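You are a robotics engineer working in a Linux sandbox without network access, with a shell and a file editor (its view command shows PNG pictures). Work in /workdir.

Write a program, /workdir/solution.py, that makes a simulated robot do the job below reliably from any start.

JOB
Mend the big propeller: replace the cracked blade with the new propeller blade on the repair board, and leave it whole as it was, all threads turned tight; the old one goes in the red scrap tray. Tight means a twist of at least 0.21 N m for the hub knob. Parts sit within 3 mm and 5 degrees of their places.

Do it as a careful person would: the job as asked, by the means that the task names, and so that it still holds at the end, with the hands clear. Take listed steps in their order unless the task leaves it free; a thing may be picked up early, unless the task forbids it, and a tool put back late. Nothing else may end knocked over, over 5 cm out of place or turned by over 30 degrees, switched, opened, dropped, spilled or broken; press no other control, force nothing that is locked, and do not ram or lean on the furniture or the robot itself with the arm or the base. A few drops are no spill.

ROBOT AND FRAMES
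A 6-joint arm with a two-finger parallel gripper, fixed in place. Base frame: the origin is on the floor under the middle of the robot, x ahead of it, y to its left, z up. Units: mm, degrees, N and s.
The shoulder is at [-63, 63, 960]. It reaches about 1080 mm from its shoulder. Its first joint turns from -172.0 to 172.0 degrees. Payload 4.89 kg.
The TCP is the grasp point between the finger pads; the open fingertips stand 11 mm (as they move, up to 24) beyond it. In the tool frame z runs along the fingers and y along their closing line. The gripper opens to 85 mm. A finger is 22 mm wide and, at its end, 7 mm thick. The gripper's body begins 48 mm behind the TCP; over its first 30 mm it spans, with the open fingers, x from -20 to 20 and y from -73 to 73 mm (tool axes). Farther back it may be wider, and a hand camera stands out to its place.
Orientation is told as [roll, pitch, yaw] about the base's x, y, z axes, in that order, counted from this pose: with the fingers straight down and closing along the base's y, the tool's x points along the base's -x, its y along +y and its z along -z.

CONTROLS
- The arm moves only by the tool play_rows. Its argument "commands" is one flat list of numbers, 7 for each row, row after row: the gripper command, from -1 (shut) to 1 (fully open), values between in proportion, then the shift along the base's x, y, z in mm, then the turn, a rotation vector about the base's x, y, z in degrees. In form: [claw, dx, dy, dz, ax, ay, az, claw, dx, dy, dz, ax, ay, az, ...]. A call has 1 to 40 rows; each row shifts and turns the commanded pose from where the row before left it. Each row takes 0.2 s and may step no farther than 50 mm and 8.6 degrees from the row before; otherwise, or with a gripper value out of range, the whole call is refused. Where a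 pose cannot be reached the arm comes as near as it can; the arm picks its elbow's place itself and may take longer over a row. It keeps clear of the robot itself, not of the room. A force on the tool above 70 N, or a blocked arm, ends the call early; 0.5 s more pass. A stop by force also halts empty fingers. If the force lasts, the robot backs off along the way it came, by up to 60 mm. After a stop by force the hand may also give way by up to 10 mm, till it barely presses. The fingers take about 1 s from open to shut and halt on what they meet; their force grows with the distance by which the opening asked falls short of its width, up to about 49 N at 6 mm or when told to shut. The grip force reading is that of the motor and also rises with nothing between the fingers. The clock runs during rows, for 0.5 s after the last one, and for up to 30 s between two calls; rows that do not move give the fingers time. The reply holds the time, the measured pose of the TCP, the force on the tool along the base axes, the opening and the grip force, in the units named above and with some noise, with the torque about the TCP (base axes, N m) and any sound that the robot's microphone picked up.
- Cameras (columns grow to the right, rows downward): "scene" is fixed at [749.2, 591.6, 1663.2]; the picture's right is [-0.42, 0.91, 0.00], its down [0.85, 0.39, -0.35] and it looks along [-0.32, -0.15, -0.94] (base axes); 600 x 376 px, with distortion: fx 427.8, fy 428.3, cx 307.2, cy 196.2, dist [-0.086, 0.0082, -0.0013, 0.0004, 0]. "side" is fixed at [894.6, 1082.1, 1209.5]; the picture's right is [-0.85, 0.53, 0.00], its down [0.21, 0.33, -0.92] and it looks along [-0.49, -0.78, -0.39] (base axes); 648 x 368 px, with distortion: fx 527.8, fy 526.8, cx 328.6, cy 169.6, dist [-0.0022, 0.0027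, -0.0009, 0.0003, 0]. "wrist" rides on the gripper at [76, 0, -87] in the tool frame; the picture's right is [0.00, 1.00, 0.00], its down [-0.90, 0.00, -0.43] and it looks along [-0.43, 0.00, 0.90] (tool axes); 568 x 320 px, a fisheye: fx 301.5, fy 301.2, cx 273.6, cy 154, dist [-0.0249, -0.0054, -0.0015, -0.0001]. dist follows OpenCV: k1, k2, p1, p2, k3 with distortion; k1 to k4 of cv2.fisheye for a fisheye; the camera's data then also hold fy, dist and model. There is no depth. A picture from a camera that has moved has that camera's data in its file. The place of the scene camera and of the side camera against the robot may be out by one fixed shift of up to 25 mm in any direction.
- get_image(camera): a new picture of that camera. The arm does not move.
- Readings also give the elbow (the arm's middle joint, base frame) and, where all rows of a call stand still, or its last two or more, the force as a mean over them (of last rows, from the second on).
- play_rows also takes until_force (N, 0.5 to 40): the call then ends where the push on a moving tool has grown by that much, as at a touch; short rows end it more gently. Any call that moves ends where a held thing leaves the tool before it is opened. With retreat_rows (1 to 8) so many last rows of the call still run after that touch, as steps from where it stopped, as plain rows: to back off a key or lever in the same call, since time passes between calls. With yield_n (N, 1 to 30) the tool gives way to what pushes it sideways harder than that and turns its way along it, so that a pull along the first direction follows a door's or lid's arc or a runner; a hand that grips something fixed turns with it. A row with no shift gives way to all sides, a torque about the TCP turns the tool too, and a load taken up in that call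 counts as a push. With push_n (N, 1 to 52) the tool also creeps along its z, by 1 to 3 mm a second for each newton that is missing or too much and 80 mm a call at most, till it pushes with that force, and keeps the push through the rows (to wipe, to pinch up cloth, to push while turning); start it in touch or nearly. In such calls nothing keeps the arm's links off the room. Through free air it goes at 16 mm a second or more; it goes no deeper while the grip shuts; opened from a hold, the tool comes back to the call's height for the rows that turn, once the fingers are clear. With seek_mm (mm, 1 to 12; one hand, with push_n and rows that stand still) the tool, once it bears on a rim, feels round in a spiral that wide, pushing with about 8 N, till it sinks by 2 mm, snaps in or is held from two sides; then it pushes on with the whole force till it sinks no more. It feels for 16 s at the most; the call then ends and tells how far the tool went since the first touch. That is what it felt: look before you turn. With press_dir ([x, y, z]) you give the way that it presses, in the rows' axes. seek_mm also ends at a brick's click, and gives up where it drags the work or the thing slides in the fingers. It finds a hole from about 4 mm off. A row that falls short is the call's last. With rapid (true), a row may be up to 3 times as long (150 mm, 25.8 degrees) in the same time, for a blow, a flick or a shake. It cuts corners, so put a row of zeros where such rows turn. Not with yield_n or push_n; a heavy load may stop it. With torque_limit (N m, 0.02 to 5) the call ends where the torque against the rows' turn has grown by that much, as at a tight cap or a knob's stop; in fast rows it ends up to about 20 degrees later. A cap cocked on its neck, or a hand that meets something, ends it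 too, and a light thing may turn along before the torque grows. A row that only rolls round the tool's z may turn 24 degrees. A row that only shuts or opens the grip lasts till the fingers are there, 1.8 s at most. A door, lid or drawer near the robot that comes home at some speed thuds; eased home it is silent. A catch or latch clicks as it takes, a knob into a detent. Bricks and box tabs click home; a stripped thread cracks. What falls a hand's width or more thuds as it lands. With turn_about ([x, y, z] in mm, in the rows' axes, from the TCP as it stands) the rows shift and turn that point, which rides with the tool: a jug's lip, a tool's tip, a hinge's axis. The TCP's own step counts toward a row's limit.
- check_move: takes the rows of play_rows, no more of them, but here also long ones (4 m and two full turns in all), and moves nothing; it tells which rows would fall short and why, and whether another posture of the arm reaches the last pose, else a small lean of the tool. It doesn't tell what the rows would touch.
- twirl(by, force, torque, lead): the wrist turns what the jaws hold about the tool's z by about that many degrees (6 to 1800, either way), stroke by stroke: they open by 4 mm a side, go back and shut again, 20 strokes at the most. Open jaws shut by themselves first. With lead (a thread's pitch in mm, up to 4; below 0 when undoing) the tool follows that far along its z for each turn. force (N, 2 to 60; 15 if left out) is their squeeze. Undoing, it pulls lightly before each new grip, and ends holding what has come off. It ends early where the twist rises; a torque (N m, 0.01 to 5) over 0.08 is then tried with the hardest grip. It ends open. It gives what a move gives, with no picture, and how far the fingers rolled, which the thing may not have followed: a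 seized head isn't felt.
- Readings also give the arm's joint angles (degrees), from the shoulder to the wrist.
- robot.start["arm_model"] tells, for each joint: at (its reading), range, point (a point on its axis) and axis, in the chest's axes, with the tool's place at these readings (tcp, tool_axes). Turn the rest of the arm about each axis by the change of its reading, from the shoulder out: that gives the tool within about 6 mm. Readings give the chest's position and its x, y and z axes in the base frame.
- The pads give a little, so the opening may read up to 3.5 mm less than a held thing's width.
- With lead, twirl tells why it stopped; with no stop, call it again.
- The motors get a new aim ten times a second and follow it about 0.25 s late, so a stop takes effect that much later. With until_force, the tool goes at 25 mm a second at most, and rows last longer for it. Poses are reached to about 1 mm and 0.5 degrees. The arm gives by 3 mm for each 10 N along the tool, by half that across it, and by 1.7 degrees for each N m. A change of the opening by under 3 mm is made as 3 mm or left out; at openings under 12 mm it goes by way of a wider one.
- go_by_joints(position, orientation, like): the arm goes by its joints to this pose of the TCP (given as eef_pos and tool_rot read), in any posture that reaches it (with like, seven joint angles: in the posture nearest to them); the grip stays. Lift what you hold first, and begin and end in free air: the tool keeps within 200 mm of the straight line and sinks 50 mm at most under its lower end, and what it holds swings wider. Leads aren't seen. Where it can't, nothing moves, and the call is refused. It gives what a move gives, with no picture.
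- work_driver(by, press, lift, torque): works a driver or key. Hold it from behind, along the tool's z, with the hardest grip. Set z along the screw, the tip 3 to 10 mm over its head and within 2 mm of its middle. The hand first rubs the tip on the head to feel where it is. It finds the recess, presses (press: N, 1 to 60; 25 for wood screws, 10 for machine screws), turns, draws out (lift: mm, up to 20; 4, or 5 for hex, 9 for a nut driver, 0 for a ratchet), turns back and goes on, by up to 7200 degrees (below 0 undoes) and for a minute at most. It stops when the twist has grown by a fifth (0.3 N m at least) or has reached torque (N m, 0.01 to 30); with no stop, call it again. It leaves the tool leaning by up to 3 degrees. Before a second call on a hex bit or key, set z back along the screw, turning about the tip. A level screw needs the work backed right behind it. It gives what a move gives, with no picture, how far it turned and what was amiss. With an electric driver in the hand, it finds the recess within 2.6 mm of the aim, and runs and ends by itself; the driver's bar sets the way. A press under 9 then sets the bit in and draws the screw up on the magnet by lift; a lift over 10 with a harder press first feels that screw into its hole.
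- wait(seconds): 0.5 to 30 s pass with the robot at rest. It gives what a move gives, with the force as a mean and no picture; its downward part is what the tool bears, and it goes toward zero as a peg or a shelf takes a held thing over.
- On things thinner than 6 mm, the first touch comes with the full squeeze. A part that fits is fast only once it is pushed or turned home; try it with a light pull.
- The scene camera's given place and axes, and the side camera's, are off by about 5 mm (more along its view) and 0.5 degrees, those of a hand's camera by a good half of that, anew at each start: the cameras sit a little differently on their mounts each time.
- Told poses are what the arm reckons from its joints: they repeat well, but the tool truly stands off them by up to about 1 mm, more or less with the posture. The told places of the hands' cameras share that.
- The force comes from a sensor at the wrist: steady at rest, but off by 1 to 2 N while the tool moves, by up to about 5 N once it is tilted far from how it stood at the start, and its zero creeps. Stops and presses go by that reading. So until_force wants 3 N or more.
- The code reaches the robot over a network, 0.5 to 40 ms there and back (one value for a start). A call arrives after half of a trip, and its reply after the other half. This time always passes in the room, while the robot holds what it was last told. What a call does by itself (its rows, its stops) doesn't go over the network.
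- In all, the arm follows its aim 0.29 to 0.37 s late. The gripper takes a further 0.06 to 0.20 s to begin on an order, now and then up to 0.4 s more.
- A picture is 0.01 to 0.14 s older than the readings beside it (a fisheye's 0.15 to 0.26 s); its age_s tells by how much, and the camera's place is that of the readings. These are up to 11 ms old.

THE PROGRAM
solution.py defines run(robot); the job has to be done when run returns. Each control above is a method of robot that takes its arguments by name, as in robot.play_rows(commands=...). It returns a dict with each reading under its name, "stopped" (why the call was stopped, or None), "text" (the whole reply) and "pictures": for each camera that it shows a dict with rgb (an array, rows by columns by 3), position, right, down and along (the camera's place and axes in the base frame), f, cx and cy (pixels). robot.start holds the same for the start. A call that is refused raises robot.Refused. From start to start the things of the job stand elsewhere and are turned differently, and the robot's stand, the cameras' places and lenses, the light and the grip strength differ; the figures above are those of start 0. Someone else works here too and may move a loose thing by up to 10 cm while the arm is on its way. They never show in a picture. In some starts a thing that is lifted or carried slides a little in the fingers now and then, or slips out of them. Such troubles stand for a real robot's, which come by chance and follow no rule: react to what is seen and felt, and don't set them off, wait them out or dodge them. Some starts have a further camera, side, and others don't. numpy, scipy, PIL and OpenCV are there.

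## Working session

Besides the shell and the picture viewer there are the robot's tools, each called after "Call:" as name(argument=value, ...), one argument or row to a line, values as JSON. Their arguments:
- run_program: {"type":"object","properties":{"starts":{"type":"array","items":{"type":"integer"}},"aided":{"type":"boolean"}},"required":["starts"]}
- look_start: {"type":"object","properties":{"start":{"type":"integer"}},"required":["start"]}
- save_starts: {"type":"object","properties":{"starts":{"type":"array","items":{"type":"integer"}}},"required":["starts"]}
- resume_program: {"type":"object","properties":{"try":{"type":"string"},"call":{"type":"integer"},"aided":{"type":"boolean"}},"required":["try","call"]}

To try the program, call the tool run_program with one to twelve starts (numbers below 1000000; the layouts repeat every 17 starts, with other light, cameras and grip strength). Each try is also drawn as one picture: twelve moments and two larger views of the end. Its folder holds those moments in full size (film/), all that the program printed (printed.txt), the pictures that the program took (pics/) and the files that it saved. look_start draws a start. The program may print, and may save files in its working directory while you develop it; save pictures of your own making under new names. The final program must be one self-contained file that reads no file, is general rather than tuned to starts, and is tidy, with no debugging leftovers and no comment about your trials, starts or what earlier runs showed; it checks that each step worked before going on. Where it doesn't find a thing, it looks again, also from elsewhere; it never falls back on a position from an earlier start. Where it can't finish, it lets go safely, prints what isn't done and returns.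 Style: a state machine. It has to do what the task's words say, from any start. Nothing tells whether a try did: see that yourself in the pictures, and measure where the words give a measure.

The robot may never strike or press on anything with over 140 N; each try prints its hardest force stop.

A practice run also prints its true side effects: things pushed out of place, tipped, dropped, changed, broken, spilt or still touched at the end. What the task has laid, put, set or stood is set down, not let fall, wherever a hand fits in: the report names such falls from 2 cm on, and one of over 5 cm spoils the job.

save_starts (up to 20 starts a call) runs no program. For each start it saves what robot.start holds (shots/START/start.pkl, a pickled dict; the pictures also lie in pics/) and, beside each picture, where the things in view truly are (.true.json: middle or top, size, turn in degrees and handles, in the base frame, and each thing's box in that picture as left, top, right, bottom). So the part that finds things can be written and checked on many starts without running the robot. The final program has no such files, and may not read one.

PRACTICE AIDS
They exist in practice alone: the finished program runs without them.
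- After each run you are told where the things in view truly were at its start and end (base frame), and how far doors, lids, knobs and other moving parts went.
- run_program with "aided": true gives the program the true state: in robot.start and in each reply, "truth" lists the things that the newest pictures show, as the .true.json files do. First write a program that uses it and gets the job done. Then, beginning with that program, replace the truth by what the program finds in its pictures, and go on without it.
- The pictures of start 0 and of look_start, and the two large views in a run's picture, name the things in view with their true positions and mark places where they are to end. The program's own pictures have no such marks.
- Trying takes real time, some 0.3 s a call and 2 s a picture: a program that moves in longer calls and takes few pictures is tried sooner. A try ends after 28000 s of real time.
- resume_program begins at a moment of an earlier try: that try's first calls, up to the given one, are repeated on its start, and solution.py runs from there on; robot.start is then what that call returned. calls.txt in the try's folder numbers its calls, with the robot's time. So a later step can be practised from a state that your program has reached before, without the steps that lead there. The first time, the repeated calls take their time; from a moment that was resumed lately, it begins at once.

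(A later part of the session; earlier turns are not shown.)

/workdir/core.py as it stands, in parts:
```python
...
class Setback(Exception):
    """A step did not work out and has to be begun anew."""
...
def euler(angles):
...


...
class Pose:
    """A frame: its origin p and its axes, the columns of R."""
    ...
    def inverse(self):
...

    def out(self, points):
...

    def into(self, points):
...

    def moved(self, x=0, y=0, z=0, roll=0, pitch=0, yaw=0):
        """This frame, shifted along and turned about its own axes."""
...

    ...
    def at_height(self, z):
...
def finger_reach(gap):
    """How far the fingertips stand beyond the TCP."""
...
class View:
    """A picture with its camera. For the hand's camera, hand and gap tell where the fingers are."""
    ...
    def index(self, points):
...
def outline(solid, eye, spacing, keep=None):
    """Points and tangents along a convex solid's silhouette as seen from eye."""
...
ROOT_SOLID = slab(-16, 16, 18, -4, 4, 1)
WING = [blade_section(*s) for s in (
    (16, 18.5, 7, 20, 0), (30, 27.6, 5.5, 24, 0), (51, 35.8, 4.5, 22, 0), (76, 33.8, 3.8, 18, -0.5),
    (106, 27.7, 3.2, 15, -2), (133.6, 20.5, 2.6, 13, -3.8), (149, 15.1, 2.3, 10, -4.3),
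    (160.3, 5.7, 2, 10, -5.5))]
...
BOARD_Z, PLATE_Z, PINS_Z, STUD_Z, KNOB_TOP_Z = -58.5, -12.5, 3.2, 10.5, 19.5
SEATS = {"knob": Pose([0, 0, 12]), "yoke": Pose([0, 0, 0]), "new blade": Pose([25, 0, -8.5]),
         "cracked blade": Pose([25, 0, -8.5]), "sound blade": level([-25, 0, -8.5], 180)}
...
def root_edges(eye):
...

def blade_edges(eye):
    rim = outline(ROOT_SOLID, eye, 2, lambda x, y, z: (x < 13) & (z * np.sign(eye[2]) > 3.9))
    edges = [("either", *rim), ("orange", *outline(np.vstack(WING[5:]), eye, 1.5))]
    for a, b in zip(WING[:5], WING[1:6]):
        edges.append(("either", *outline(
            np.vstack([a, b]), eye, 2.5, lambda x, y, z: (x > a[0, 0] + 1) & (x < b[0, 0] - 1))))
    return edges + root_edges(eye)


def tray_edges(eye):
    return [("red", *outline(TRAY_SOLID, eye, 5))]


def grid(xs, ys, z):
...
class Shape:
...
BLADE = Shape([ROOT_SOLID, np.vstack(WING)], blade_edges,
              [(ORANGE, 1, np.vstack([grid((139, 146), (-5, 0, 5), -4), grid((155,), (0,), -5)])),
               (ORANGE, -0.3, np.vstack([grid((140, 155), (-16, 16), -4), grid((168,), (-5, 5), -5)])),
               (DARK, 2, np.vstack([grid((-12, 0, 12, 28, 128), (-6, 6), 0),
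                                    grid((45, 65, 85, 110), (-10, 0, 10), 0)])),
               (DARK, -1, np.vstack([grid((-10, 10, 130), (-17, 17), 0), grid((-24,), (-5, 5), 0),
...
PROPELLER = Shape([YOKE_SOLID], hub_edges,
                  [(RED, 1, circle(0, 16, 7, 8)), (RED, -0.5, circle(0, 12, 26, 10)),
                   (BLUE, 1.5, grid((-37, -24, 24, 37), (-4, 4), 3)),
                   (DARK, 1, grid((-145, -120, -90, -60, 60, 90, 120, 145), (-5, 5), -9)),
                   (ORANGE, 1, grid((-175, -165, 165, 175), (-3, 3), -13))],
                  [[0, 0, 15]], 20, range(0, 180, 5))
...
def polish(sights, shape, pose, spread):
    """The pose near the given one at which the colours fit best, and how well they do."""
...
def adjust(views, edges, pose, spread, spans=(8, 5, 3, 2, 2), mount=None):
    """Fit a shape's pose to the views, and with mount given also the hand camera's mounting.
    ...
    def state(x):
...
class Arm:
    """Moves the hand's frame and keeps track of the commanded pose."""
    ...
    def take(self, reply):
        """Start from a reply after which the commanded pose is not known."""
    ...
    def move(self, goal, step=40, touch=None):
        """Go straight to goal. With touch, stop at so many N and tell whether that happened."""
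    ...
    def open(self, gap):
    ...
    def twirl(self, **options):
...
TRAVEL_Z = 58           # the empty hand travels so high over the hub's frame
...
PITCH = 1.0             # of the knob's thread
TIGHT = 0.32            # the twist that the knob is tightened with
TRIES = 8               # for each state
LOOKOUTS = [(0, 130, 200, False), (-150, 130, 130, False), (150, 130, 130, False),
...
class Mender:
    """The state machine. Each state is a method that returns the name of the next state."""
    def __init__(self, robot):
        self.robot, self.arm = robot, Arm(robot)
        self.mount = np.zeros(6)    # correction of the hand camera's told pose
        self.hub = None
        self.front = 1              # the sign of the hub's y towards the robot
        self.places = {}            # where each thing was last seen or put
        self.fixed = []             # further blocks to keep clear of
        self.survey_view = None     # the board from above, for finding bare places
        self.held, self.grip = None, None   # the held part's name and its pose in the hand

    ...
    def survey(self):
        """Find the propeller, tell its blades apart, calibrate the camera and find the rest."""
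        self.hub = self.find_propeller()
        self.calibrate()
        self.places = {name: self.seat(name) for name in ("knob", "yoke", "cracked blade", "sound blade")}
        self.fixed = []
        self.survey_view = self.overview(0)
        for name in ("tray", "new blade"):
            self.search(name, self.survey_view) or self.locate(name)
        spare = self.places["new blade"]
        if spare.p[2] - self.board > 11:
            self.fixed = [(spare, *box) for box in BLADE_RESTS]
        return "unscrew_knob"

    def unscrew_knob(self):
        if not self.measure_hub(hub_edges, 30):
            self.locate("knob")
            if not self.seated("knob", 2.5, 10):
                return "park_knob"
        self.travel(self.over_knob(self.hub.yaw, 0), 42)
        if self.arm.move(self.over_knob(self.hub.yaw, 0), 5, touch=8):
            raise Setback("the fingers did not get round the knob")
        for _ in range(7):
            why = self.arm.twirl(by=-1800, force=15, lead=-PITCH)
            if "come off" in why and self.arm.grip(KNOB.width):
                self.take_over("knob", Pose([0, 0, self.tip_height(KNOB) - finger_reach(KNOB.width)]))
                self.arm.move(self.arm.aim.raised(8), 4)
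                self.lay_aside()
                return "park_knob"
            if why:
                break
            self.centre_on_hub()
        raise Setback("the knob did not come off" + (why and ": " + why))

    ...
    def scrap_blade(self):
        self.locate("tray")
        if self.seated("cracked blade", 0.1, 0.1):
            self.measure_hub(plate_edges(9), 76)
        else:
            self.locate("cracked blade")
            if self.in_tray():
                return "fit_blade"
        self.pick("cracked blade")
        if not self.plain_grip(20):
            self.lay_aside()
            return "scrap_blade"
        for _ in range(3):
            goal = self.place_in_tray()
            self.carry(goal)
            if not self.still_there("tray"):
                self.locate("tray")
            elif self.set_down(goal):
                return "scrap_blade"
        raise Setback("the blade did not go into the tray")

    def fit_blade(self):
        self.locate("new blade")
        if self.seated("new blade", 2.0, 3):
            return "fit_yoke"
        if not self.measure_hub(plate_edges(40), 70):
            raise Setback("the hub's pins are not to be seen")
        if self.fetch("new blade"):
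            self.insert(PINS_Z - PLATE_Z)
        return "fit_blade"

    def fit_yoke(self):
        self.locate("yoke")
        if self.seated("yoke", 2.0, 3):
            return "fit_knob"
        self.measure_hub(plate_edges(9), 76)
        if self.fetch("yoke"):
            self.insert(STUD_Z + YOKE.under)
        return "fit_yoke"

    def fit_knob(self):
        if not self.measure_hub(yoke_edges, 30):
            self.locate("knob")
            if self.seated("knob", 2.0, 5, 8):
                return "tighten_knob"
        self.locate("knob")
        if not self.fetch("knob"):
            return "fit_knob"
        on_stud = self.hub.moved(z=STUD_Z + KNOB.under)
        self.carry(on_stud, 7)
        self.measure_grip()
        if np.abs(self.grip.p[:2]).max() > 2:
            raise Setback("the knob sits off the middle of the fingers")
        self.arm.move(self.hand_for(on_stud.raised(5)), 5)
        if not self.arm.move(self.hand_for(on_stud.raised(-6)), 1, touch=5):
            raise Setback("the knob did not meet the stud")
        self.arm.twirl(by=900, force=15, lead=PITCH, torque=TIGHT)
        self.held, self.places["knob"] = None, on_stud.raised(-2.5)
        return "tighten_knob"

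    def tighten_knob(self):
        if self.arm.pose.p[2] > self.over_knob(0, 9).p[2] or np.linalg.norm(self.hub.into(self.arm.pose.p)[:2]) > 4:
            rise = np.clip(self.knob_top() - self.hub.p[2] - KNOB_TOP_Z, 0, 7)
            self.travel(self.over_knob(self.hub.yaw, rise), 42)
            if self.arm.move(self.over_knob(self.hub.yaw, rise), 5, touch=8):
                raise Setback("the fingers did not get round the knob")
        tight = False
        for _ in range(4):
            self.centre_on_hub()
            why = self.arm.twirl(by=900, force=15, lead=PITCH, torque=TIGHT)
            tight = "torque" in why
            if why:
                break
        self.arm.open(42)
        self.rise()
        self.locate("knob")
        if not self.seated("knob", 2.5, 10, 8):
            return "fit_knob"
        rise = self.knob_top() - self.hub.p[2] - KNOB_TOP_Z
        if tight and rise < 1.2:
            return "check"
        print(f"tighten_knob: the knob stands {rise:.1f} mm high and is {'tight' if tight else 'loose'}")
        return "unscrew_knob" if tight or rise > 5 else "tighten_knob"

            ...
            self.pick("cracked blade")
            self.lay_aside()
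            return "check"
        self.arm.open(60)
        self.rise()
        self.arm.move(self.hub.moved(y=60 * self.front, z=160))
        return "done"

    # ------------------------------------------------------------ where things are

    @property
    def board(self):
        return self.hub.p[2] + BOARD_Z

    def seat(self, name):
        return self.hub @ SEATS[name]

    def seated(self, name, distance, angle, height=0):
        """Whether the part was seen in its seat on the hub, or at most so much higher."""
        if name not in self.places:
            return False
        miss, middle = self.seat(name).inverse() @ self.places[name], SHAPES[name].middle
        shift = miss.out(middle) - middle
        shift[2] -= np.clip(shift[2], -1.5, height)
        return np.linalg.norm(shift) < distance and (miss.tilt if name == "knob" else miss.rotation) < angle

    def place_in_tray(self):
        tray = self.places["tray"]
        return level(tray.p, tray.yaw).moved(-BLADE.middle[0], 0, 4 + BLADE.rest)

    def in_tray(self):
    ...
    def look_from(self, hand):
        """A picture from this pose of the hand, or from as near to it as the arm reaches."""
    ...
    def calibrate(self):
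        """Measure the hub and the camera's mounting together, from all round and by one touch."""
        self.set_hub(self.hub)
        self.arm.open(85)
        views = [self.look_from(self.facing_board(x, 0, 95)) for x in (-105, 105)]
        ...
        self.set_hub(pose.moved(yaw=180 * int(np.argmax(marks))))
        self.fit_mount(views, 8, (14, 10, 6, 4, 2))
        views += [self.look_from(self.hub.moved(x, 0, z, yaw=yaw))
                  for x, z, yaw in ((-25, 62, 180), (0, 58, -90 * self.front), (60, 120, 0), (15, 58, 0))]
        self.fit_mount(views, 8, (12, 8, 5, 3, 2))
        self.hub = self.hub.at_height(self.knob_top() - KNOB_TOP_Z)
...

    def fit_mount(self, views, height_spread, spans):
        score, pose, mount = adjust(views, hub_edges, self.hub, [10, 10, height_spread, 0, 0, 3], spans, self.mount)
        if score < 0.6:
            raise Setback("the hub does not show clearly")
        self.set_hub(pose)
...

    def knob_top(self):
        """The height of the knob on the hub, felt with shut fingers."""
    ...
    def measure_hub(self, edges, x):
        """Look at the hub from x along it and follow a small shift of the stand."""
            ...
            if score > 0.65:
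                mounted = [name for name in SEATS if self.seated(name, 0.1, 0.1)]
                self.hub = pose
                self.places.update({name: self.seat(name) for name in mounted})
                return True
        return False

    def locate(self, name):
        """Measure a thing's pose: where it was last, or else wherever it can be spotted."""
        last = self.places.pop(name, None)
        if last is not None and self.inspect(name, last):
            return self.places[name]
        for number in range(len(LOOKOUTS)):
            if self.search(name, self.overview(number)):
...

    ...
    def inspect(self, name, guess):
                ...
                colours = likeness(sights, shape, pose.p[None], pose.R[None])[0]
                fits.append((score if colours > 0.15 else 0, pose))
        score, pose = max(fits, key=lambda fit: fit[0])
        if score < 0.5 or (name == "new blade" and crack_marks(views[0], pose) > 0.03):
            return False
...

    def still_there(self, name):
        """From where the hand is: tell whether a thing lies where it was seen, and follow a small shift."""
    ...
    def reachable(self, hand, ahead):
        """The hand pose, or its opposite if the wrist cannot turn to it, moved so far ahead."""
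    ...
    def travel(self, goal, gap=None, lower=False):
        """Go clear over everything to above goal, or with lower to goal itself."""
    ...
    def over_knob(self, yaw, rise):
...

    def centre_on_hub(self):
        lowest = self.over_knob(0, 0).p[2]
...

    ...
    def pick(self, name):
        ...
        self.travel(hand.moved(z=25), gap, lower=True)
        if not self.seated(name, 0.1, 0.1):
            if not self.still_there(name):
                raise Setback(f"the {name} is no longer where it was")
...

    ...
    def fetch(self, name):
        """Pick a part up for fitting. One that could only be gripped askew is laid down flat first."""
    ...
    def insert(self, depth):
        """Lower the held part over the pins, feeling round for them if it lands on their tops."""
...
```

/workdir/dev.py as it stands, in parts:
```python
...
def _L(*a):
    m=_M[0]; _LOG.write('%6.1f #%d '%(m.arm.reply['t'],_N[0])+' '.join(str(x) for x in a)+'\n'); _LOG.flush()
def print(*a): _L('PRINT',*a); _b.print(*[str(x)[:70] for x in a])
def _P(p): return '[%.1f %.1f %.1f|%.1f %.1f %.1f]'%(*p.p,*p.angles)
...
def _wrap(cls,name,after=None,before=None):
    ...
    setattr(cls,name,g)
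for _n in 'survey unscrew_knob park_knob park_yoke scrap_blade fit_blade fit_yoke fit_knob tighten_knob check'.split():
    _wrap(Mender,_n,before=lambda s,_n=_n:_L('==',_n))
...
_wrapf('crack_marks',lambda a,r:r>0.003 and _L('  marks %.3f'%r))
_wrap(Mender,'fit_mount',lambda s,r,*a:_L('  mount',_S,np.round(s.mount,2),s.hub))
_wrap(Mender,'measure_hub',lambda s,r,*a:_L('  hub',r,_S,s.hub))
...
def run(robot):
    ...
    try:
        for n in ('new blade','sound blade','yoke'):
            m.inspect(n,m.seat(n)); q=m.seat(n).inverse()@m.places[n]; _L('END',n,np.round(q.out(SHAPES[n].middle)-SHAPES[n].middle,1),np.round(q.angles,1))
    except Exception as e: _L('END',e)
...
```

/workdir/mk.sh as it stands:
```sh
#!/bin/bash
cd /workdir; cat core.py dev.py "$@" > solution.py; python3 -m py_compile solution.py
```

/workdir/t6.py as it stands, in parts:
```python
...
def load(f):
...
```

View /workdir/v/a.png

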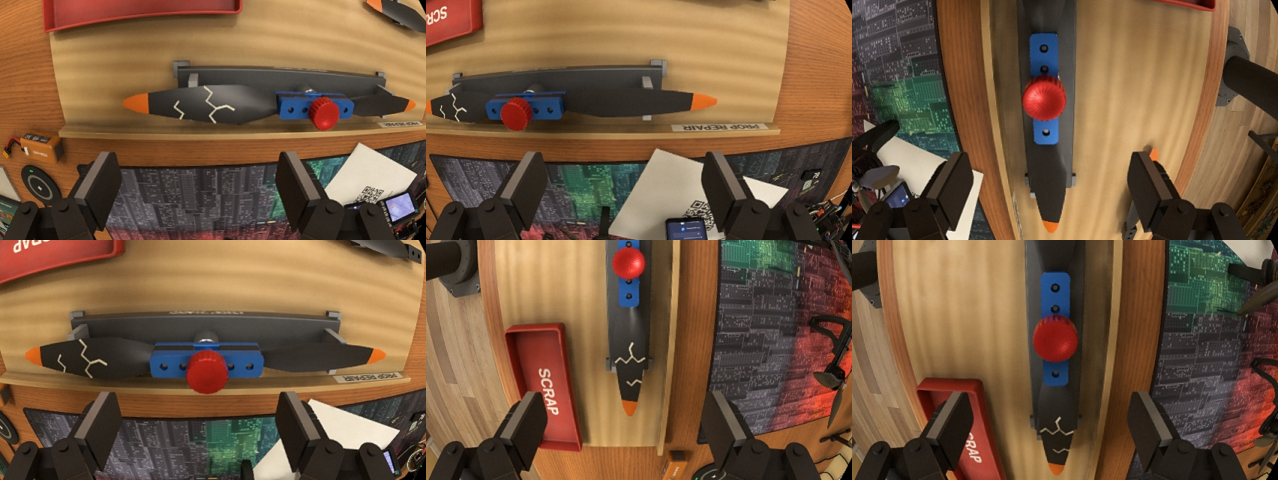

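```bash
cd /workdir
python3 - <<'EOF'
s=open('core.py').read()
def rep(a,b,n=1):
    global s
    assert s.count(a)==n,(s.count(a),a)
    s=s.replace(a,b)
rep('''        self.fixed = []             # further blocks to keep clear of
''','''        self.mounted = set()        # the parts known to sit in their seats on the hub
        self.fixed = []             # further blocks to keep clear of
''')
rep('''        self.places = {name: self.seat(name) for name in ("knob", "yoke", "cracked blade", "sound blade")}
        self.fixed = []
''','''        self.mounted, self.fixed = {"knob", "yoke", "cracked blade", "sound blade"}, []
        self.places = {name: self.seat(name) for name in self.mounted}
''')
rep('''        if not self.measure_hub(hub_edges, 30):
            self.locate("knob")
            if not self.seated("knob", 2.5, 10):
                return "park_knob"
        self.travel(self.over_knob(self.hub.yaw, 0), 42)
        if self.arm.move(self.over_knob(self.hub.yaw, 0), 5, touch=8):
            raise Setback("the fingers did not get round the knob")
''','''        if not self.knob_on_stud():
            return "park_knob"
        self.measure_hub(hub_edges, 30)
        self.go_round_knob()
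''')
rep('''        if self.seated("cracked blade", 0.1, 0.1):
''','''        if "cracked blade" in self.mounted:
''')
rep('''        self.locate("new blade")
        if self.seated("new blade", 2.0, 3):
            return "fit_yoke"
''','''        if self.seated("new blade"):
            return "fit_yoke"
''')
rep('''        self.locate("yoke")
        if self.seated("yoke", 2.0, 3):
            return "fit_knob"
''','''        if self.seated("yoke"):
            return "fit_knob"
''')
rep('''        if not self.measure_hub(yoke_edges, 30):
            self.locate("knob")
            if self.seated("knob", 2.0, 5, 8):
                return "tighten_knob"
        self.locate("knob")
        if not self.fetch("knob"):
''','''        if self.knob_on_stud():
            return "tighten_knob"
        if not self.measure_hub(yoke_edges, 30) and not self.seated("yoke"):
            return "fit_yoke"
        if not self.fetch("knob"):
''')
a=s.index('        if self.arm.pose.p[2] > self.over_knob(0, 9)'); b=s.index('    # ------------------------------------------------------------ where things are')
s=s[:a]+'''        if self.arm.pose.p[2] > self.over_knob(0, 9).p[2]:
            if not self.knob_on_stud():
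                return "fit_knob"
            self.go_round_knob()
        for _ in range(4):
            self.centre_on_hub()
            why = self.arm.twirl(by=900, force=15, lead=PITCH, torque=TIGHT)
            if why:
                break
        self.arm.open(42)
        if not self.knob_on_stud():
            return "fit_knob"
        tight, rise = "torque" in why, self.knob_top() - self.hub.p[2] - KNOB_TOP_Z
        if tight and rise < 1.2:
            return "check"
        print(f"tighten_knob: the knob stands {rise:.1f} mm high and is {'tight' if tight else 'loose'}")
        return "unscrew_knob" if tight or rise > 5 else "tighten_knob"

    def check(self):
        self.measure_hub(hub_edges, 30)
        if max(abs(self.blade_swing(name)) for name in ("new blade", "sound blade")) > SWING:
            return "straighten_blades"
        self.locate("tray")
        self.locate("cracked blade")
        if not self.in_tray():
            return "scrap_blade"
        self.look_from(self.hub.moved(y=80 * self.front, z=140))
        return "done"

    def straighten_blades(self):
        """Ease the knob and let the jaws, wider than the blade, push each blade into line."""
        self.go_round_knob()
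        self.arm.twirl(by=-120, force=30, lead=-PITCH)
        for name in ("new blade", "sound blade"):
            for gap in (26, 24, 22.5):
                if abs(self.blade_swing(name)) < 0.7:
                    break
                seat = self.seat(name).moved(yaw=0.2).moved(133, 0, finger_reach(gap) - 12)
                self.travel(self.reachable(seat, 0), 50)
                if self.arm.move(self.reachable(seat, 0), 5, touch=4):
                    raise Setback(f"the fingers did not get round the {name}")
                self.arm.open(gap)
                self.arm.open(50)
        return "tighten_knob"

'''+s[b:]
a=s.index('    def seated(self, name, distance'); b=s.index('    def place_in_tray(self):')
s=s[:a]+'''    def seated(self, name, height=0):
        """Look for the part and tell whether it is in its seat, or at most so much higher."""
        miss = self.locate(name)
        miss = self.seat(name).inverse() @ miss
        miss.p[2] -= np.clip(miss.p[2], -1.5, height)
        if np.linalg.norm(miss.p) < 2 and (miss.tilt < 10 if name == "knob" else miss.rotation < 4):
            self.mounted.add(name)
        return name in self.mounted

    def knob_on_stud(self):
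        return self.seated("knob", 8)

'''+s[b:]
rep('''        miss = self.locate(name)
        miss = self.seat(name).inverse() @ miss
''','''        miss = self.seat(name).inverse() @ self.locate(name)
''')
rep('''                mounted = [name for name in SEATS if self.seated(name, 0.1, 0.1)]
                self.hub = pose
                self.places.update({name: self.seat(name) for name in mounted})
''','''                self.hub = pose
                self.places.update({name: self.seat(name) for name in self.mounted - {"knob"}})
''')
rep('''        last = self.places.pop(name, None)
''','''        last = self.places.pop(name, None)
        self.mounted.discard(name)
''')
rep('''        if not self.seated(name, 0.1, 0.1):
            if not self.still_there(name):''','''        if name in self.mounted:
            self.mounted.remove(name)
        else:
            if not self.still_there(name):''')
rep('''        self.places.pop(name, None)

    def plain_grip''','''        self.places.pop(name, None)
        self.mounted.discard(name)

    def plain_grip''')
rep('''    def centre_on_hub(self):''','''    def go_round_knob(self):
        rise = np.clip(self.places["knob"].p[2] - self.seat("knob").p[2] - 0.5, 0, 7)
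        self.travel(self.over_knob(self.hub.yaw, rise), 42)
        if self.arm.move(self.over_knob(self.hub.yaw, rise), 5, touch=8):
            raise Setback("the fingers did not get round the knob")

    def centre_on_hub(self):''')
rep('''    def locate(self, name):''','''    def blade_swing(self, name):
        """How far the middle of a mounted blade lies off the hub's line."""
        seat = self.seat(name)
        if self.arm.gap < 45:
            self.rise()
            self.arm.open(50)
        for x in (105, 85):
            view = self.look_from(self.reachable(seat.moved(x).at_height(self.hub.p[2] + TRAVEL_Z), 0))
            score, pose, _ = adjust([view], wing_edges, seat, [1, 0.2, 0.2, 0, 0, 2], (12, 8, 5, 3, 2))
            if score > 0.5:
                return seat.into(pose.out(BLADE.middle))[1]
        raise Setback(f"the {name} does not show on the hub")

    def locate(self, name):''')
rep('''def blade_edges(eye):
    rim = outline(ROOT_SOLID, eye, 2, lambda x, y, z: (x < 13) & (z * np.sign(eye[2]) > 3.9))
    edges = [("either", *rim), ("orange", *outline(np.vstack(WING[5:]), eye, 1.5))]
''','''def wing_edges(eye):
    edges = [("orange", *outline(np.vstack(WING[5:]), eye, 1.5))]
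''')
rep('''    return edges + root_edges(eye)
''','''    return edges


def blade_edges(eye):
    rim = outline(ROOT_SOLID, eye, 2, lambda x, y, z: (x < 13) & (z * np.sign(eye[2]) > 3.9))
    return [("either", *rim)] + root_edges(eye) + wing_edges(eye)
''')
rep('''TRIES = 8 ''','''SWING = 1.6             # a blade's middle may lie so far off the hub's line
TRIES = 8 ''')
rep('''                fits.append((score if colours > 0.15 else 0, pose))
''','''                overturned = shape is BLADE and pose.R[2, 2] < 0
                fits.append((score - 0.15 * overturned if colours > 0.15 else 0, pose))
''')
rep('''        if score < 0.5 or (name ==''','''        if score < 0.45 or (name ==''')
rep('''        score, pose, mount = adjust(views, hub_edges, self.hub, [10, 10, height_spread, 0, 0, 3], spans, self.mount)
        if score < 0.6:
''','''        """Fit hub and mounting, starting from several places of the camera along its view."""
        along, spread = views[0].told.R[:, 2] * [1, 1, height_spread > 0], [10, 10, height_spread, 0, 0, 3]
        fits = [adjust(views, hub_edges, Pose(self.hub.p + shift * along, self.hub.R), spread, spans,
                       self.mount + [0, 0, shift, 0, 0, 0]) for shift in shifts]
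        score, pose, mount = max(fits, key=lambda fit: fit[0])
        if score < 0.6:
''')
rep("def fit_mount(self, views, height_spread, spans):","def fit_mount(self, views, height_spread, spans, shifts=(0,)):")
rep("self.fit_mount(views, 8, (12, 8, 5, 3, 2))","self.fit_mount(views, 8, (12, 8, 5, 3, 2), (0, 5, -5, 10, -10))")
open('core.py','w').write(s)
d=open('dev.py').read()
a=d.index("    try:\n        for n in ('new blade'"); b=d.index("    _L('cpu")
d=d[:a]+d[b:]
d=d.replace("tighten_knob check'","tighten_knob check straighten_blades'")
d=d.replace("_wrap(Mender,'fit_mount'","_wrap(Mender,'blade_swing',lambda s,r,n:_L('  swing',n,_S,round(r,2)))\n_wrap(Mender,'fit_mount'")
d=d.replace("def print(*a): _L('PRINT',*a); _b.print(*[str(x)[:70] for x in a])","def print(*a): _L('PRINT',*a)")
open('dev.py','w').write(d)
EOF
cat > drop.py <<'EOF'


# ================= practice: let parts fall at random
TRIES=25
_R=np.random.default_rng(); _DROPS={}; _play=Arm.play
def _dplay(s,rows,**o):
    m=_M[0]
    key=(m.held,'new blade' in m.mounted)
    if s.load and m.held and m.hub is not None and any(abs(x)>1e-9 for x in rows[0][1:]) and _DROPS.get(key,0)<DROP_MAX and m.held in DROP_PARTS:
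        p=s.aim.p.copy()
        for k,row in enumerate(rows[:39]):
            p=p+row[1:4]; q=m.hub.into(p); step=np.linalg.norm(row[1:4])
            chance=(0.02+0.012*step if abs(q[1])<45 and q[2]>22 else 0.003+0.002*step)*DROP_RATE
            if _R.random()<chance:
                _DROPS[key]=_DROPS.get(key,0)+1
                claw=2*(s.gap+9)/85-1
                rows=rows[:k]+[[claw]+list(r[1:]) for r in rows[k:k+2]]
                s.reply=s.robot.play_rows(commands=[float(x) for r in rows for x in r],**o)
                s.reply=s.robot.play_rows(commands=[claw,0,0,0,0,0,0]*5)
                s.load=None; s.claw=claw; s.take(s.reply)
                _L('DROP',m.held,'at',np.round(m.hub.into((s.pose@m.grip).p)))
                raise Setback('dropped')
    return _play(s,rows,**o)
Arm.play=_dplay
def _short(s):
    _L('SHORT END'); s.arm.open(42); s.rise(); return 'done'
Mender.tighten_knob=_short
_tw=Arm.twirl
Arm.twirl=lambda s,**o:_tw(s,**dict(o,by=min(o['by'],180)))
DROP_MAX=2; DROP_RATE=1.0; DROP_PARTS=('knob','yoke','cracked blade','new blade')
EOF
./mk.sh drop.py; python3 - <<'EOF'
import glob,sys
sys.path.insert(0,'/workdir')
from t6 import *
# replay start 9's calibration offline
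fs=sorted(glob.glob('runs/015_start9/i0[0-2]*.pkl'))[1:7]
vs=[]
for f in fs:
    d=pickle.load(open(f,'rb')); vs.append(View(d['pic'],np.zeros(6),Pose(d['eef'],euler(d['rot'])),d['gap']))
m=Mender.__new__(Mender); m.hub=Pose(*d['hub']); m.mount=d['mount']
import core
oa=core.adjust
def pa(*a,**k): r=oa(*a,**k); print(round(r[0],2),np.round(r[2],1)); return r
core.adjust=pa
m.fit_mount(vs,8,(12,8,5,3,2),(0,5,-5,10,-10)); print(m.hub.p)
EOF
```

```text
0.58 [-1.1 -1.2 -0.9  0.2  0.2  0.3]
0.99 [4.2 1.9 4.9 0.1 0.3 0.3]
0.58 [-1.1 -0.6 -2.1  0.2  0.2  0.3]
0.99 [4.1 1.3 6.1 0.1 0.3 0.3]
0.58 [-1.1 -0.  -3.4  0.2  0.2  0.3]
[702.65410495 533.99158278 822.09617821]
```

```bash
cd /workdir && cat > t7.py <<'EOF'
import glob,sys
from t6 import *
import core
from multiprocessing import Pool
def one(a):
    run,seed,spans,shifts=a
    rng=np.random.default_rng(seed)
    fs=sorted(glob.glob(run+'/i0[0-3]*.pkl'))[1:7]
    ds=[pickle.load(open(f,'rb')) for f in fs]
    last=pickle.load(open(sorted(glob.glob(run+'/i*.pkl'))[-1],'rb'))
    err=np.r_[rng.normal(size=3)*[3,3,5],rng.normal(size=3)*0.3]
    vs=[]
    for d in ds:
        v=View(d['pic'],last['mount'],Pose(d['eef'],euler(d['rot'])),d['gap']); v.told=v.pose.moved(*err); v.pose=v.told; vs.append(v)
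    true=Pose(*last['hub'])
    m=Mender.__new__(Mender); m.mount=np.zeros(6)
    _,m.hub=polish([(v,v.open) for v in vs[:2]],PROPELLER,true.moved(*rng.normal(size=3)*5),[3,3,6,0,0,1])
    try:
        m.fit_mount(vs[:2],8,(14,10,6,4,2))
        m.fit_mount(vs,8,spans,shifts)
        m.hub=m.hub.at_height(true.p[2]); m.fit_mount(vs,0,(10,6,4,3,2,2))
    except Setback: return 99
    return np.linalg.norm(m.hub.p-true.p)
if __name__=='__main__':
  runs=sorted(glob.glob('runs/01[35]_start*'))
  with Pool(4) as p:
    for spans,shifts in (((12,8,5,3,2),(0,5,-5,10,-10)),((24,18,12,8,5,3,2),(0,)),((24,18,12,8,5,3,2),(0,7,-7))):
        r=np.array(p.map(one,[(run,s+100*i,spans,shifts) for i,run in enumerate(runs) for s in range(8)]))
        print(spans,shifts,(r==99).sum(),((r>1.2)&(r<99)).sum(),len(r),np.median(r))
EOF
nproc; OMP_NUM_THREADS=1 timeout 550 python3 t7.py
```

```text
2
(12, 8, 5, 3, 2) (0, 5, -5, 10, -10) 1 0 88 0.4815518620470506
(24, 18, 12, 8, 5, 3, 2) (0,) 0 0 88 0.480107756496306
(24, 18, 12, 8, 5, 3, 2) (0, 7, -7) 1 0 88 0.4844049881613768
```

```bash
cd /workdir && python3 - <<'EOF'
s=open('core.py').read()
a=s.index('    def fit_mount('); b=s.index('            raise Setback("the hub does not show clearly")')
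s=s[:a]+'''    def fit_mount(self, views, height_spread, spans):
        score, pose, mount = adjust(views, hub_edges, self.hub, [10, 10, height_spread, 0, 0, 3], spans, self.mount)
        if score < 0.7:
'''+s[b:]
s=s.replace("self.fit_mount(views, 8, (12, 8, 5, 3, 2), (0, 5, -5, 10, -10))","self.fit_mount(views, 8, (24, 18, 12, 8, 5, 3, 2))")
s=s.replace("self.fit_mount(views, 8, (14, 10, 6, 4, 2))","self.fit_mount(views, 8, (16, 12, 8, 5, 3, 2))")
open('core.py','w').write(s)
EOF
cat > rep.py <<'EOF'
"""summary of drop runs: for each DROP/STOP the truth of the part in the next pictures and what the program made of it"""
import sys,glob,pickle,re,numpy as np
from core import Pose
TN={'knob':'hub knob','yoke':'hub yoke','cracked blade':'cracked blade','new blade':'propeller blade'}
for run in sys.argv[1:]:
    L=open(run+'/log.txt').read().split('\n'); fs=sorted(glob.glob(run+'/i*.pkl'),key=lambda f:int(f.split('/i')[-1][:-4]))
    print(run[5:],end=': '); msgs=[]
    for i,l in enumerate(L):
        m=re.match(r'\s*\S+ #(\d+) DROP (.*) at',l)
        if m:
            n,name=int(m[1]),m[2]; got='unseen'
            for f in fs:
                k=int(f.split('/i')[-1][:-4])
                if k<=n: continue
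                d=pickle.load(open(f,'rb')); hub=Pose(*d['hub'])
                t=[(np.round(hub.into(x['centre'])).astype(int),x) for x in d['truth'] if x['name']==TN[name]]
                t=[x for x in t if np.linalg.norm(x[0]-[-97.5,0,-8.5])>3]
                if t: got='%s y%d t%s'%(str(t[0][0].tolist()).replace(' ',''),t[0][1]['yaw']-hub.yaw,t[0][1]['tilt']); break
            msgs.append('\n  #%d %s>%s'%(n,name.split()[0],got))
        elif 'PRINT' in l and 'dropped' not in l: 
            t=l.split('PRINT ')[1][:60]
            if not msgs or t not in msgs[-1]: msgs.append(' !'+t)
        elif 'Error' in l or 'STOP' in l or 'SOUND' in l: msgs.append(' !'+l[7:70])
    print(''.join(msgs))
EOF
./mk.sh drop.py
```

```text
(no output)
```

Call:
run_program(
  starts=[13,14,15,16,20,21],
  aided=true,
)

```text
start 13: the program ran to its end; ended at 1019 s after 790 calls; force stops 0; side effects: none; picture: runs/016_start13/film.png
truly, at the start (base frame, mm): propeller blade middle [599.0, 567.0, 812.0], turned 135.0 degrees; propeller blade middle [461.0, 536.0, 778.0], turned -45.0 degrees; hub yoke middle [668.0, 499.0, 820.0], turned -45.0 degrees; hub knob middle [668.0, 499.0, 832.0], turned -45.0 degrees; cracked blade middle [737.0, 430.0, 812.0], turned -45.0 degrees; scrap top [711.0, 286.0, 766.0], turned -45.0 degrees; propeller nut middle [256.0, 888.0, 907.0], turned -45.0 degrees; aisle side heavy motor middle [256.0, 888.0, 860.0], turned to 0.0 degrees (shut 0.0, open 360.0)
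truly, at the end (base frame, mm): propeller blade middle [600.0, 568.0, 812.0], turned 135.0 degrees; propeller blade middle [736.0, 428.0, 812.0], turned -47.0 degrees; hub yoke middle [668.0, 498.0, 820.0], turned -45.0 degrees; hub knob middle [517.0, 518.0, 775.0], turned -22.0 degrees; cracked blade middle [713.0, 285.0, 772.0], turned -45.0 degrees; scrap top [711.0, 286.0, 766.0], turned -45.0 degrees; propeller stand middle [668.0, 499.0, 797.0], turned -45.0 degrees; repair board middle [626.0, 456.0, 767.0], turned -45.0 degrees; lock nut middle [751.0, 672.0, 877.0], turned -45.0 degrees; aisle side small motor middle [751.0, 672.0, 857.0], turned to 0.0 degrees (shut 0.0, open 360.0); aisle side propeller middle [736.0, 679.0, 870.0], turned -45.0 degrees; red scrap tray middle [711.0, 286.0, 775.0], turned -45.0 degrees; lock nut middle [948.0, 620.0, 877.0], turned -45.0 degrees; outer propeller middle [948.0, 604.0, 870.0], turned -45.0 degrees; outer small motor middle [948.0, 620.0, 857.0], turned to -0.0 degrees (shut 0.0, open 360.0); cream flight battery middle [830.0, 773.0, 881.0], turned -45.0 degrees
truly, parts that move: aisle side heavy motor turns from 0 (shut) to 360 (open) degrees: 0 at the start, 0 to 0 on the way, 0 at the end; aisle side small motor turns from 0 (shut) to 360 (open) degrees: 0 at the start, 0 to 0 on the way, 0 at the end; outer small motor turns from 0 (shut) to 360 (open) degrees: -0 at the start, -0 to -0 on the way, -0 at the end; receiver search button slides from 0 (shut) to 1 (open) mm: -0 at the start, -0 to -0 on the way, -0 at the end; battery strap turns from 0 (shut) to 150 (open) degrees: -0 at the start, -0 to -0 on the way, -0 at the end; phone power button slides from 0 (shut) to 1 (open) mm: -0 at the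 start, -0 to -0 on the way, -0 at the end; receiver record button slides from 0 (shut) to 1 (open) mm: -0 at the start, -0 to -0 on the way, -0 at the end; inner whip aerial turns from 0 (shut) to 75 (open) degrees: -0 at the start, -0 to -0 on the way, -0 at the end

start 14: the program ran to its end; ended at 594 s after 360 calls; force stops 0; side effects: none; picture: runs/016_start14/film.png
truly, at the start (base frame, mm): propeller blade middle [635.0, 674.0, 812.0], turned 135.0 degrees; propeller blade middle [497.0, 642.0, 778.0], turned -45.0 degrees; hub yoke middle [704.0, 605.0, 820.0], turned -45.0 degrees; hub knob middle [704.0, 605.0, 832.0], turned -45.0 degrees; cracked blade middle [773.0, 536.0, 812.0], turned -45.0 degrees; scrap top [746.0, 392.0, 766.0], turned -45.0 degrees
truly, at the end (base frame, mm): propeller blade middle [635.0, 674.0, 812.0], turned 135.0 degrees; propeller blade middle [496.0, 641.0, 778.0], turned -46.0 degrees; hub yoke middle [677.0, 579.0, 771.0], turned -44.0 degrees; hub knob middle [662.0, 562.0, 769.0], turned 9.0 degrees; cracked blade middle [772.0, 536.0, 812.0], turned -45.0 degrees; scrap top [746.0, 392.0, 766.0], turned -45.0 degrees; propeller stand middle [704.0, 605.0, 797.0], turned -45.0 degrees; repair board middle [661.0, 562.0, 767.0], turned -45.0 degrees; red scrap tray middle [746.0, 392.0, 775.0], turned -45.0 degrees; lock nut middle [787.0, 778.0, 877.0], turned -45.0 degrees; aisle side small motor middle [787.0, 778.0, 857.0], turned to 0.0 degrees (shut 0.0, open 360.0); aisle side propeller middle [771.0, 785.0, 870.0], turned -45.0 degrees; lock nut middle [984.0, 726.0, 877.0], turned -45.0 degrees; outer propeller middle [983.0, 710.0, 870.0], turned -45.0 degrees;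 outer small motor middle [984.0, 726.0, 857.0], turned to -0.0 degrees (shut 0.0, open 360.0); phone middle [747.0, 922.0, 828.0], turned -48.0 degrees
truly, parts that move: aisle side small motor turns from 0 (shut) to 360 (open) degrees: 0 at the start, 0 to 0 on the way, 0 at the end; outer small motor turns from 0 (shut) to 360 (open) degrees: -0 at the start, -0 to -0 on the way, -0 at the end; battery strap turns from 0 (shut) to 150 (open) degrees: -0 at the start, -0 to -0 on the way, -0 at the end; receiver power button slides from 0 (shut) to 1 (open) mm: -0 at the start, -0 to -0 on the way, -0 at the end; receiver search button slides from 0 (shut) to 1 (open) mm: -0 at the start, -0 to -0 on the way, -0 at the end; receiver band button slides from 0 (shut) to 1 (open) mm: -0 at the start, -0 to -0 on the way, -0 at the end; phone power button slides from 0 (shut) to 1 (open) mm: -0 at the start, -0 to -0 on the way, -0 at the end; aisle side heavy motor turns from 0 (shut) to 360 (open) degrees: 0 at the start, 0 to 0 on the way, 0 at the end

start 15: the program ran to its end; ended at 757 s after 463 calls; force stops 0; side effects: none; picture: runs/016_start15/film.png
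truly, at the start (base frame, mm): propeller blade middle [599.0, 567.0, 812.0], turned 135.0 degrees; propeller blade middle [461.0, 536.0, 778.0], turned -45.0 degrees; hub yoke middle [668.0, 499.0, 820.0], turned -45.0 degrees; hub knob middle [668.0, 499.0, 832.0], turned -45.0 degrees; cracked blade middle [737.0, 430.0, 812.0], turned -45.0 degrees; scrap top [711.0, 286.0, 766.0], turned -45.0 degrees; propeller nut middle [256.0, 888.0, 907.0], turned -45.0 degrees; aisle side heavy motor middle [256.0, 888.0, 860.0], turned to 0.0 degrees (shut 0.0, open 360.0)
truly, at the end (base frame, mm): propeller blade middle [599.0, 568.0, 812.0], turned 135.0 degrees; propeller blade middle [461.0, 535.0, 778.0], turned -46.0 degrees; hub yoke middle [579.0, 410.0, 766.0], turned -45.0 degrees; hub knob middle [621.0, 452.0, 769.0], turned 135.0 degrees; cracked blade middle [706.0, 400.0, 768.0], turned -49.0 degrees; scrap top [711.0, 286.0, 766.0], turned -45.0 degrees; propeller stand middle [668.0, 499.0, 797.0], turned -45.0 degrees; repair board middle [626.0, 456.0, 767.0], turned -45.0 degrees; red scrap tray middle [711.0, 286.0, 775.0], turned -45.0 degrees; aisle side small motor middle [751.0, 672.0, 857.0], turned to 0.0 degrees (shut 0.0, open 360.0); aisle side propeller middle [736.0, 679.0, 870.0], turned -45.0 degrees; flight pack middle [984.0, 303.0, 768.0], turned -52.0 degrees; lock nut middle [948.0, 620.0, 877.0], turned -45.0 degrees; outer small motor middle [948.0, 620.0, 857.0], turned to -0.0 degrees (shut 0.0, open 360.0); outer propeller middle [948.0, 604.0, 870.0], turned -45.0 degrees; battery strap middle [878.0, 760.0, 901.0], turned to -0.0 degrees (shut 0.0, open 150.0)
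truly, parts that move: aisle side heavy motor turns from 0 (shut) to 360 (open) degrees: 0 at the start, 0 to 0 on the way, 0 at the end; aisle side small motor turns from 0 (shut) to 360 (open) degrees: 0 at the start, 0 to 0 on the way, 0 at the end; outer small motor turns from 0 (shut) to 360 (open) degrees: -0 at the start, -0 to -0 on the way, -0 at the end; battery strap turns from 0 (shut) to 150 (open) degrees: -0 at the start, -0 to -0 on the way, -0 at the end; receiver power button slides from 0 (shut) to 1 (open) mm: -0 at the start, -0 to -0 on the way, -0 at the end; receiver search button slides from 0 (shut) to 1 (open) mm: -0 at the start, -0 to -0 on the way, -0 at the end; receiver band button slides from 0 (shut) to 1 (open) mm: -0 at the start, -0 to -0 on the way, -0 at the end; phone power button slides from 0 (shut) to 1 (open) mm: -0 at the start, -0 to -0 on the way, -0 at the end

start 16: the program ran to its end; ended at 942 s after 638 calls; force stops 0; side effects: none; picture: runs/016_start16/film.png
truly, at the start (base frame, mm): propeller blade middle [599.0, 568.0, 812.0], turned 135.0 degrees; propeller blade middle [461.0, 536.0, 778.0], turned -45.0 degrees; hub yoke middle [668.0, 499.0, 820.0], turned -45.0 degrees; hub knob middle [668.0, 499.0, 832.0], turned -45.0 degrees; cracked blade middle [737.0, 430.0, 812.0], turned -45.0 degrees; scrap top [711.0, 287.0, 766.0], turned -45.0 degrees; propeller nut middle [255.0, 888.0, 907.0], turned -45.0 degrees; aisle side heavy motor middle [255.0, 888.0, 860.0], turned to 0.0 degrees (shut 0.0, open 360.0); repair board middle [626.0, 456.0, 767.0], turned -45.0 degrees; propeller stand middle [668.0, 499.0, 797.0], turned -45.0 degrees
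truly, at the end (base frame, mm): propeller blade middle [599.0, 568.0, 812.0], turned 135.0 degrees; propeller blade middle [736.0, 430.0, 812.0], turned -46.0 degrees; hub yoke middle [645.0, 477.0, 771.0], turned -45.0 degrees; hub knob middle [623.0, 453.0, 769.0], turned 29.0 degrees; cracked blade middle [712.0, 285.0, 772.0], turned -45.0 degrees; scrap top [711.0, 287.0, 766.0], turned -45.0 degrees; propeller stand middle [668.0, 499.0, 797.0], turned -45.0 degrees; repair board middle [626.0, 456.0, 767.0], turned -45.0 degrees; red scrap tray middle [711.0, 287.0, 775.0], turned -45.0 degrees; lock nut middle [751.0, 673.0, 877.0], turned -45.0 degrees; aisle side small motor middle [751.0, 673.0, 857.0], turned to 0.0 degrees (shut 0.0, open 360.0); aisle side propeller middle [735.0, 680.0, 870.0], turned -45.0 degrees; lock nut middle [948.0, 620.0, 877.0], turned -45.0 degrees; outer propeller middle [948.0, 604.0, 870.0], turned -45.0 degrees; outer small motor middle [948.0, 620.0, 857.0], turned to -0.0 degrees (shut 0.0, open 360.0); flight pack middle [984.0, 303.0, 768.0], turned -52.0 degrees
truly, parts that move: aisle side heavy motor turns from 0 (shut) to 360 (open) degrees: 0 at the start, 0 to 0 on the way, 0 at the end; aisle side small motor turns from 0 (shut) to 360 (open) degrees: 0 at the start, 0 to 0 on the way, 0 at the end; outer small motor turns from 0 (shut) to 360 (open) degrees: -0 at the start, -0 to -0 on the way, -0 at the end; battery strap turns from 0 (shut) to 150 (open) degrees: -0 at the start, -0 to -0 on the way, -0 at the end; phone stand turns from 0 (shut) to 44 (open) degrees: 44 at the start, 44 to 44 on the way, 44 at the end; receiver record button slides from 0 (shut) to 1 (open) mm: -0 at the start, -0 to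 -0 on the way, -0 at the end; receiver power button slides from 0 (shut) to 1 (open) mm: -0 at the start, -0 to -0 on the way, -0 at the end; receiver search button slides from 0 (shut) to 1 (open) mm: -0 at the start, -0 to -0 on the way, -0 at the end

start 20: the program ran to its end; ended at 478 s after 267 calls; force stops 0; side effects: dr yoke is still touched; picture: runs/016_start20/film.png
truly, at the start (base frame, mm): propeller blade middle [705.0, 603.0, 812.0], turned 135.0 degrees; propeller blade middle [567.0, 571.0, 778.0], turned -45.0 degrees; hub yoke middle [774.0, 534.0, 820.0], turned -45.0 degrees; hub knob middle [774.0, 534.0, 832.0], turned -45.0 degrees; cracked blade middle [843.0, 465.0, 812.0], turned -45.0 degrees; scrap top [817.0, 322.0, 766.0], turned -45.0 degrees
truly, at the end (base frame, mm): propeller blade middle [706.0, 603.0, 812.0], turned 135.0 degrees; propeller blade middle [567.0, 570.0, 778.0], turned -46.0 degrees; hub yoke middle [651.0, 540.0, 784.0], turned -45.0 degrees; hub knob middle [720.0, 480.0, 769.0], turned 136.0 degrees; cracked blade middle [843.0, 465.0, 812.0], turned -45.0 degrees; scrap top [817.0, 322.0, 766.0], turned -45.0 degrees; repair board middle [732.0, 491.0, 767.0], turned -45.0 degrees; propeller stand middle [774.0, 534.0, 797.0], turned -45.0 degrees; aisle side small motor middle [857.0, 708.0, 857.0], turned to 0.0 degrees (shut 0.0, open 360.0); aisle side propeller middle [842.0, 715.0, 870.0], turned -45.0 degrees; red scrap tray middle [817.0, 322.0, 775.0], turned -45.0 degrees; phone middle [818.0, 851.0, 828.0], turned -48.0 degrees; marker sheet middle [781.0, 869.0, 753.0], its own corners [[627.0, 966.0, 753.0], [740.0, 692.0, 753.0], [934.0, 772.0, 753.0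], [821.0, 1047.0, 754.0]], 100% lying open; desk mat middle [892.0, 852.0, 751.0], turned -43.0 degrees; cream flight battery middle [937.0, 809.0, 881.0], turned -45.0 degrees; long-legged drone middle [988.0, 801.0, 828.0], turned -45.0 degrees
truly, parts that move: aisle side small motor turns from 0 (shut) to 360 (open) degrees: 0 at the start, 0 to 0 on the way, 0 at the end; outer small motor turns from 0 (shut) to 360 (open) degrees: -0 at the start, -0 to -0 on the way, -0 at the end; battery strap turns from 0 (shut) to 150 (open) degrees: -0 at the start, -0 to -0 on the way, -0 at the end; receiver band button slides from 0 (shut) to 1 (open) mm: -0 at the start, -0 to -0 on the way, -0 at the end; receiver channel button slides from 0 (shut) to 1 (open) mm: -0 at the start, -0 to -0 on the way, -0 at the end; phone power button slides from 0 (shut) to 1 (open) mm: -0 at the start, -0 to -0 on the way, -0 at the end; aisle side heavy motor turns from 0 (shut) to 360 (open) degrees: 0 at the start, 0 to 0 on the way, 0 at the end; inner whip aerial turns from 0 (shut) to 75 (open) degrees: -0 at the start, -0 to -0 on the way, -0 at the end

start 21: the program ran to its end; ended at 771 s after 458 calls; force stops 0; side effects: none; picture: runs/016_start21/film.png
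truly, at the start (base frame, mm): propeller blade middle [635.0, 532.0, 812.0], turned 135.0 degrees; propeller blade middle [497.0, 500.0, 778.0], turned -45.0 degrees; hub yoke middle [704.0, 463.0, 820.0], turned -45.0 degrees; hub knob middle [704.0, 463.0, 832.0], turned -45.0 degrees; cracked blade middle [773.0, 394.0, 812.0], turned -45.0 degrees; scrap top [746.0, 251.0, 766.0], turned -45.0 degrees; red scrap tray middle [746.0, 251.0, 775.0], turned -45.0 degrees; repair board middle [661.0, 421.0, 767.0], turned -45.0 degrees; propeller stand middle [704.0, 463.0, 797.0], turned -45.0 degrees
truly, at the end (base frame, mm): propeller blade middle [637.0, 534.0, 812.0], turned 133.0 degrees; propeller blade middle [772.0, 394.0, 812.0], turned -45.0 degrees; hub yoke middle [704.0, 462.0, 820.0], turned -45.0 degrees; hub knob middle [704.0, 463.0, 838.0], turned 62.0 degrees; cracked blade middle [748.0, 250.0, 772.0], turned -45.0 degrees; scrap top [746.0, 251.0, 766.0], turned -45.0 degrees; propeller stand middle [704.0, 463.0, 797.0], turned -45.0 degrees; repair board middle [661.0, 421.0, 767.0], turned -45.0 degrees; lock nut middle [787.0, 637.0, 877.0], turned -45.0 degrees; aisle side small motor middle [787.0, 637.0, 857.0], turned to 0.0 degrees (shut 0.0, open 360.0); aisle side propeller middle [771.0, 644.0, 870.0], turned -45.0 degrees; red scrap tray middle [746.0, 251.0, 775.0], turned -45.0 degrees; lock nut middle [984.0, 584.0, 877.0], turned -45.0 degrees; outer propeller middle [983.0, 569.0, 870.0], turned -45.0 degrees; outer small motor middle [984.0, 584.0, 857.0], turned to -0.0 degrees (shut 0.0, open 360.0); phone middle [747.0, 781.0, 828.0], turned -48.0 degrees
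truly, parts that move: aisle side small motor turns from 0 (shut) to 360 (open) degrees: 0 at the start, 0 to 0 on the way, 0 at the end; outer small motor turns from 0 (shut) to 360 (open) degrees: -0 at the start, -0 to -0 on the way, -0 at the end; battery strap turns from 0 (shut) to 150 (open) degrees: -0 at the start, -0 to -0 on the way, -0 at the end; phone stand turns from 0 (shut) to 44 (open) degrees: 44 at the start, 44 to 44 on the way, 44 at the end; receiver band button slides from 0 (shut) to 1 (open) mm: -0 at the start, -0 to -0 on the way, -0 at the end; receiver channel button slides from 0 (shut) to 1 (open) mm: -0 at the start, -0 to -0 on the way, -0 at the end; phone power button slides from 0 (shut) to 1 (open) mm: -0 at the start, -0 to -0 on the way, -0 at the end; aisle side heavy motor turns from 0 (shut) to 360 (open) degrees: 0 at the start, 0 to 0 on the way, 0 at the end
```

```bash
cd /workdir; python3 rep.py runs/016_* | cut -c1-330
```

```text
016_start13: 
  #78 knob>[-1,-62,-52] y-63 t0
  #119 yoke>[-2,-39,-55] y-2 t0
  #179 cracked>[99,-61,-45] y1 t5 !scrap_blade: the cracked blade is no longer where it was !#274 SOUND thud
  #275 new>[92,-60,-45] y3 t5
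  #309 new>[97,-2,-9] y0 t0
  #347 yoke>[-1,-59,-40] y0 t0
  #382 yoke>[0,-1,-1] y0 t0
  #421 knob>[-57,-108,-46] y3 t90 !fit_knob: there is no room for the fingers round the knob !fit_knob: the fingers did not close on the knob !fit_knob: there is no room for the fingers round the knob !fit_knob: the fingers did not close on the knob !fit_knob: there is no room for the fingers round the knob !fit_knob: the knob i
016_start14: 
  #78 knob>[2,-58,-50] y53 t0 !#114 STOP stopped in row 5: the held thing left the tool; the c !park_yoke: the part slipped out of the fingers !#134 STOP stopped in row 5: the held thing left the tool; the c !park_yoke: the part slipped out of the fingers
  #159 yoke>[0,-37,-48] y0 t90 !park_yoke: there is no room for the fingers round the yoke !Not done: the job stopped at 'park yoke'; this and all later
016_start15:  !#147 SOUND thud
  #148 cracked>[96,-42,-52] y-3 t0 !scrap_blade: there is no room for the fingers round the crac !Not done: the job stopped at 'scrap blade'; this and all lat
016_start16:  !survey: the cracked blade cannot be told from the sound one
  #93 knob>[0,0,17] y50 t0
  #115 knob>[0,0,17] y210 t0
  #175 yoke>[1,-38,-55] y0 t0
  #284 new>[97,0,-9] y0 t0
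  #323 yoke>[0,-32,-50] y0 t90 !fit_yoke: there is no room for the fingers round the yoke !Not done: the job stopped at 'fit yoke'; this and all later 
016_start20: 
  #115 yoke>[1,-45,-49] y0 t90 !park_yoke: 1.1458823529411766 is not a number from -1 to 1 !clearing the hand: the arm did not get to its goal  !park_yoke: the arm did not get to its goal  !clearing the hand: the arm did not get to its goal  !park_yoke: the arm did not get to its goal  !clearing the hand: the arm did not get to 
016_start21: 
  #75 knob>[0,0,17] y39 t0
  #99 knob>[0,-58,-52] y100 t0
  #140 yoke>[-1,-33,-50] y0 t90 !park_yoke: there is no room for the fingers round the yoke !park_yoke: 1.143529411764706 is not a number from -1 to 1
  #308 yoke>[0,-33,-50] y0 t90
  #369 yoke>[-88,-66,-55] y0 t180
  #446 knob>[0,1,17] y107 t0 !The propeller is mended.
```

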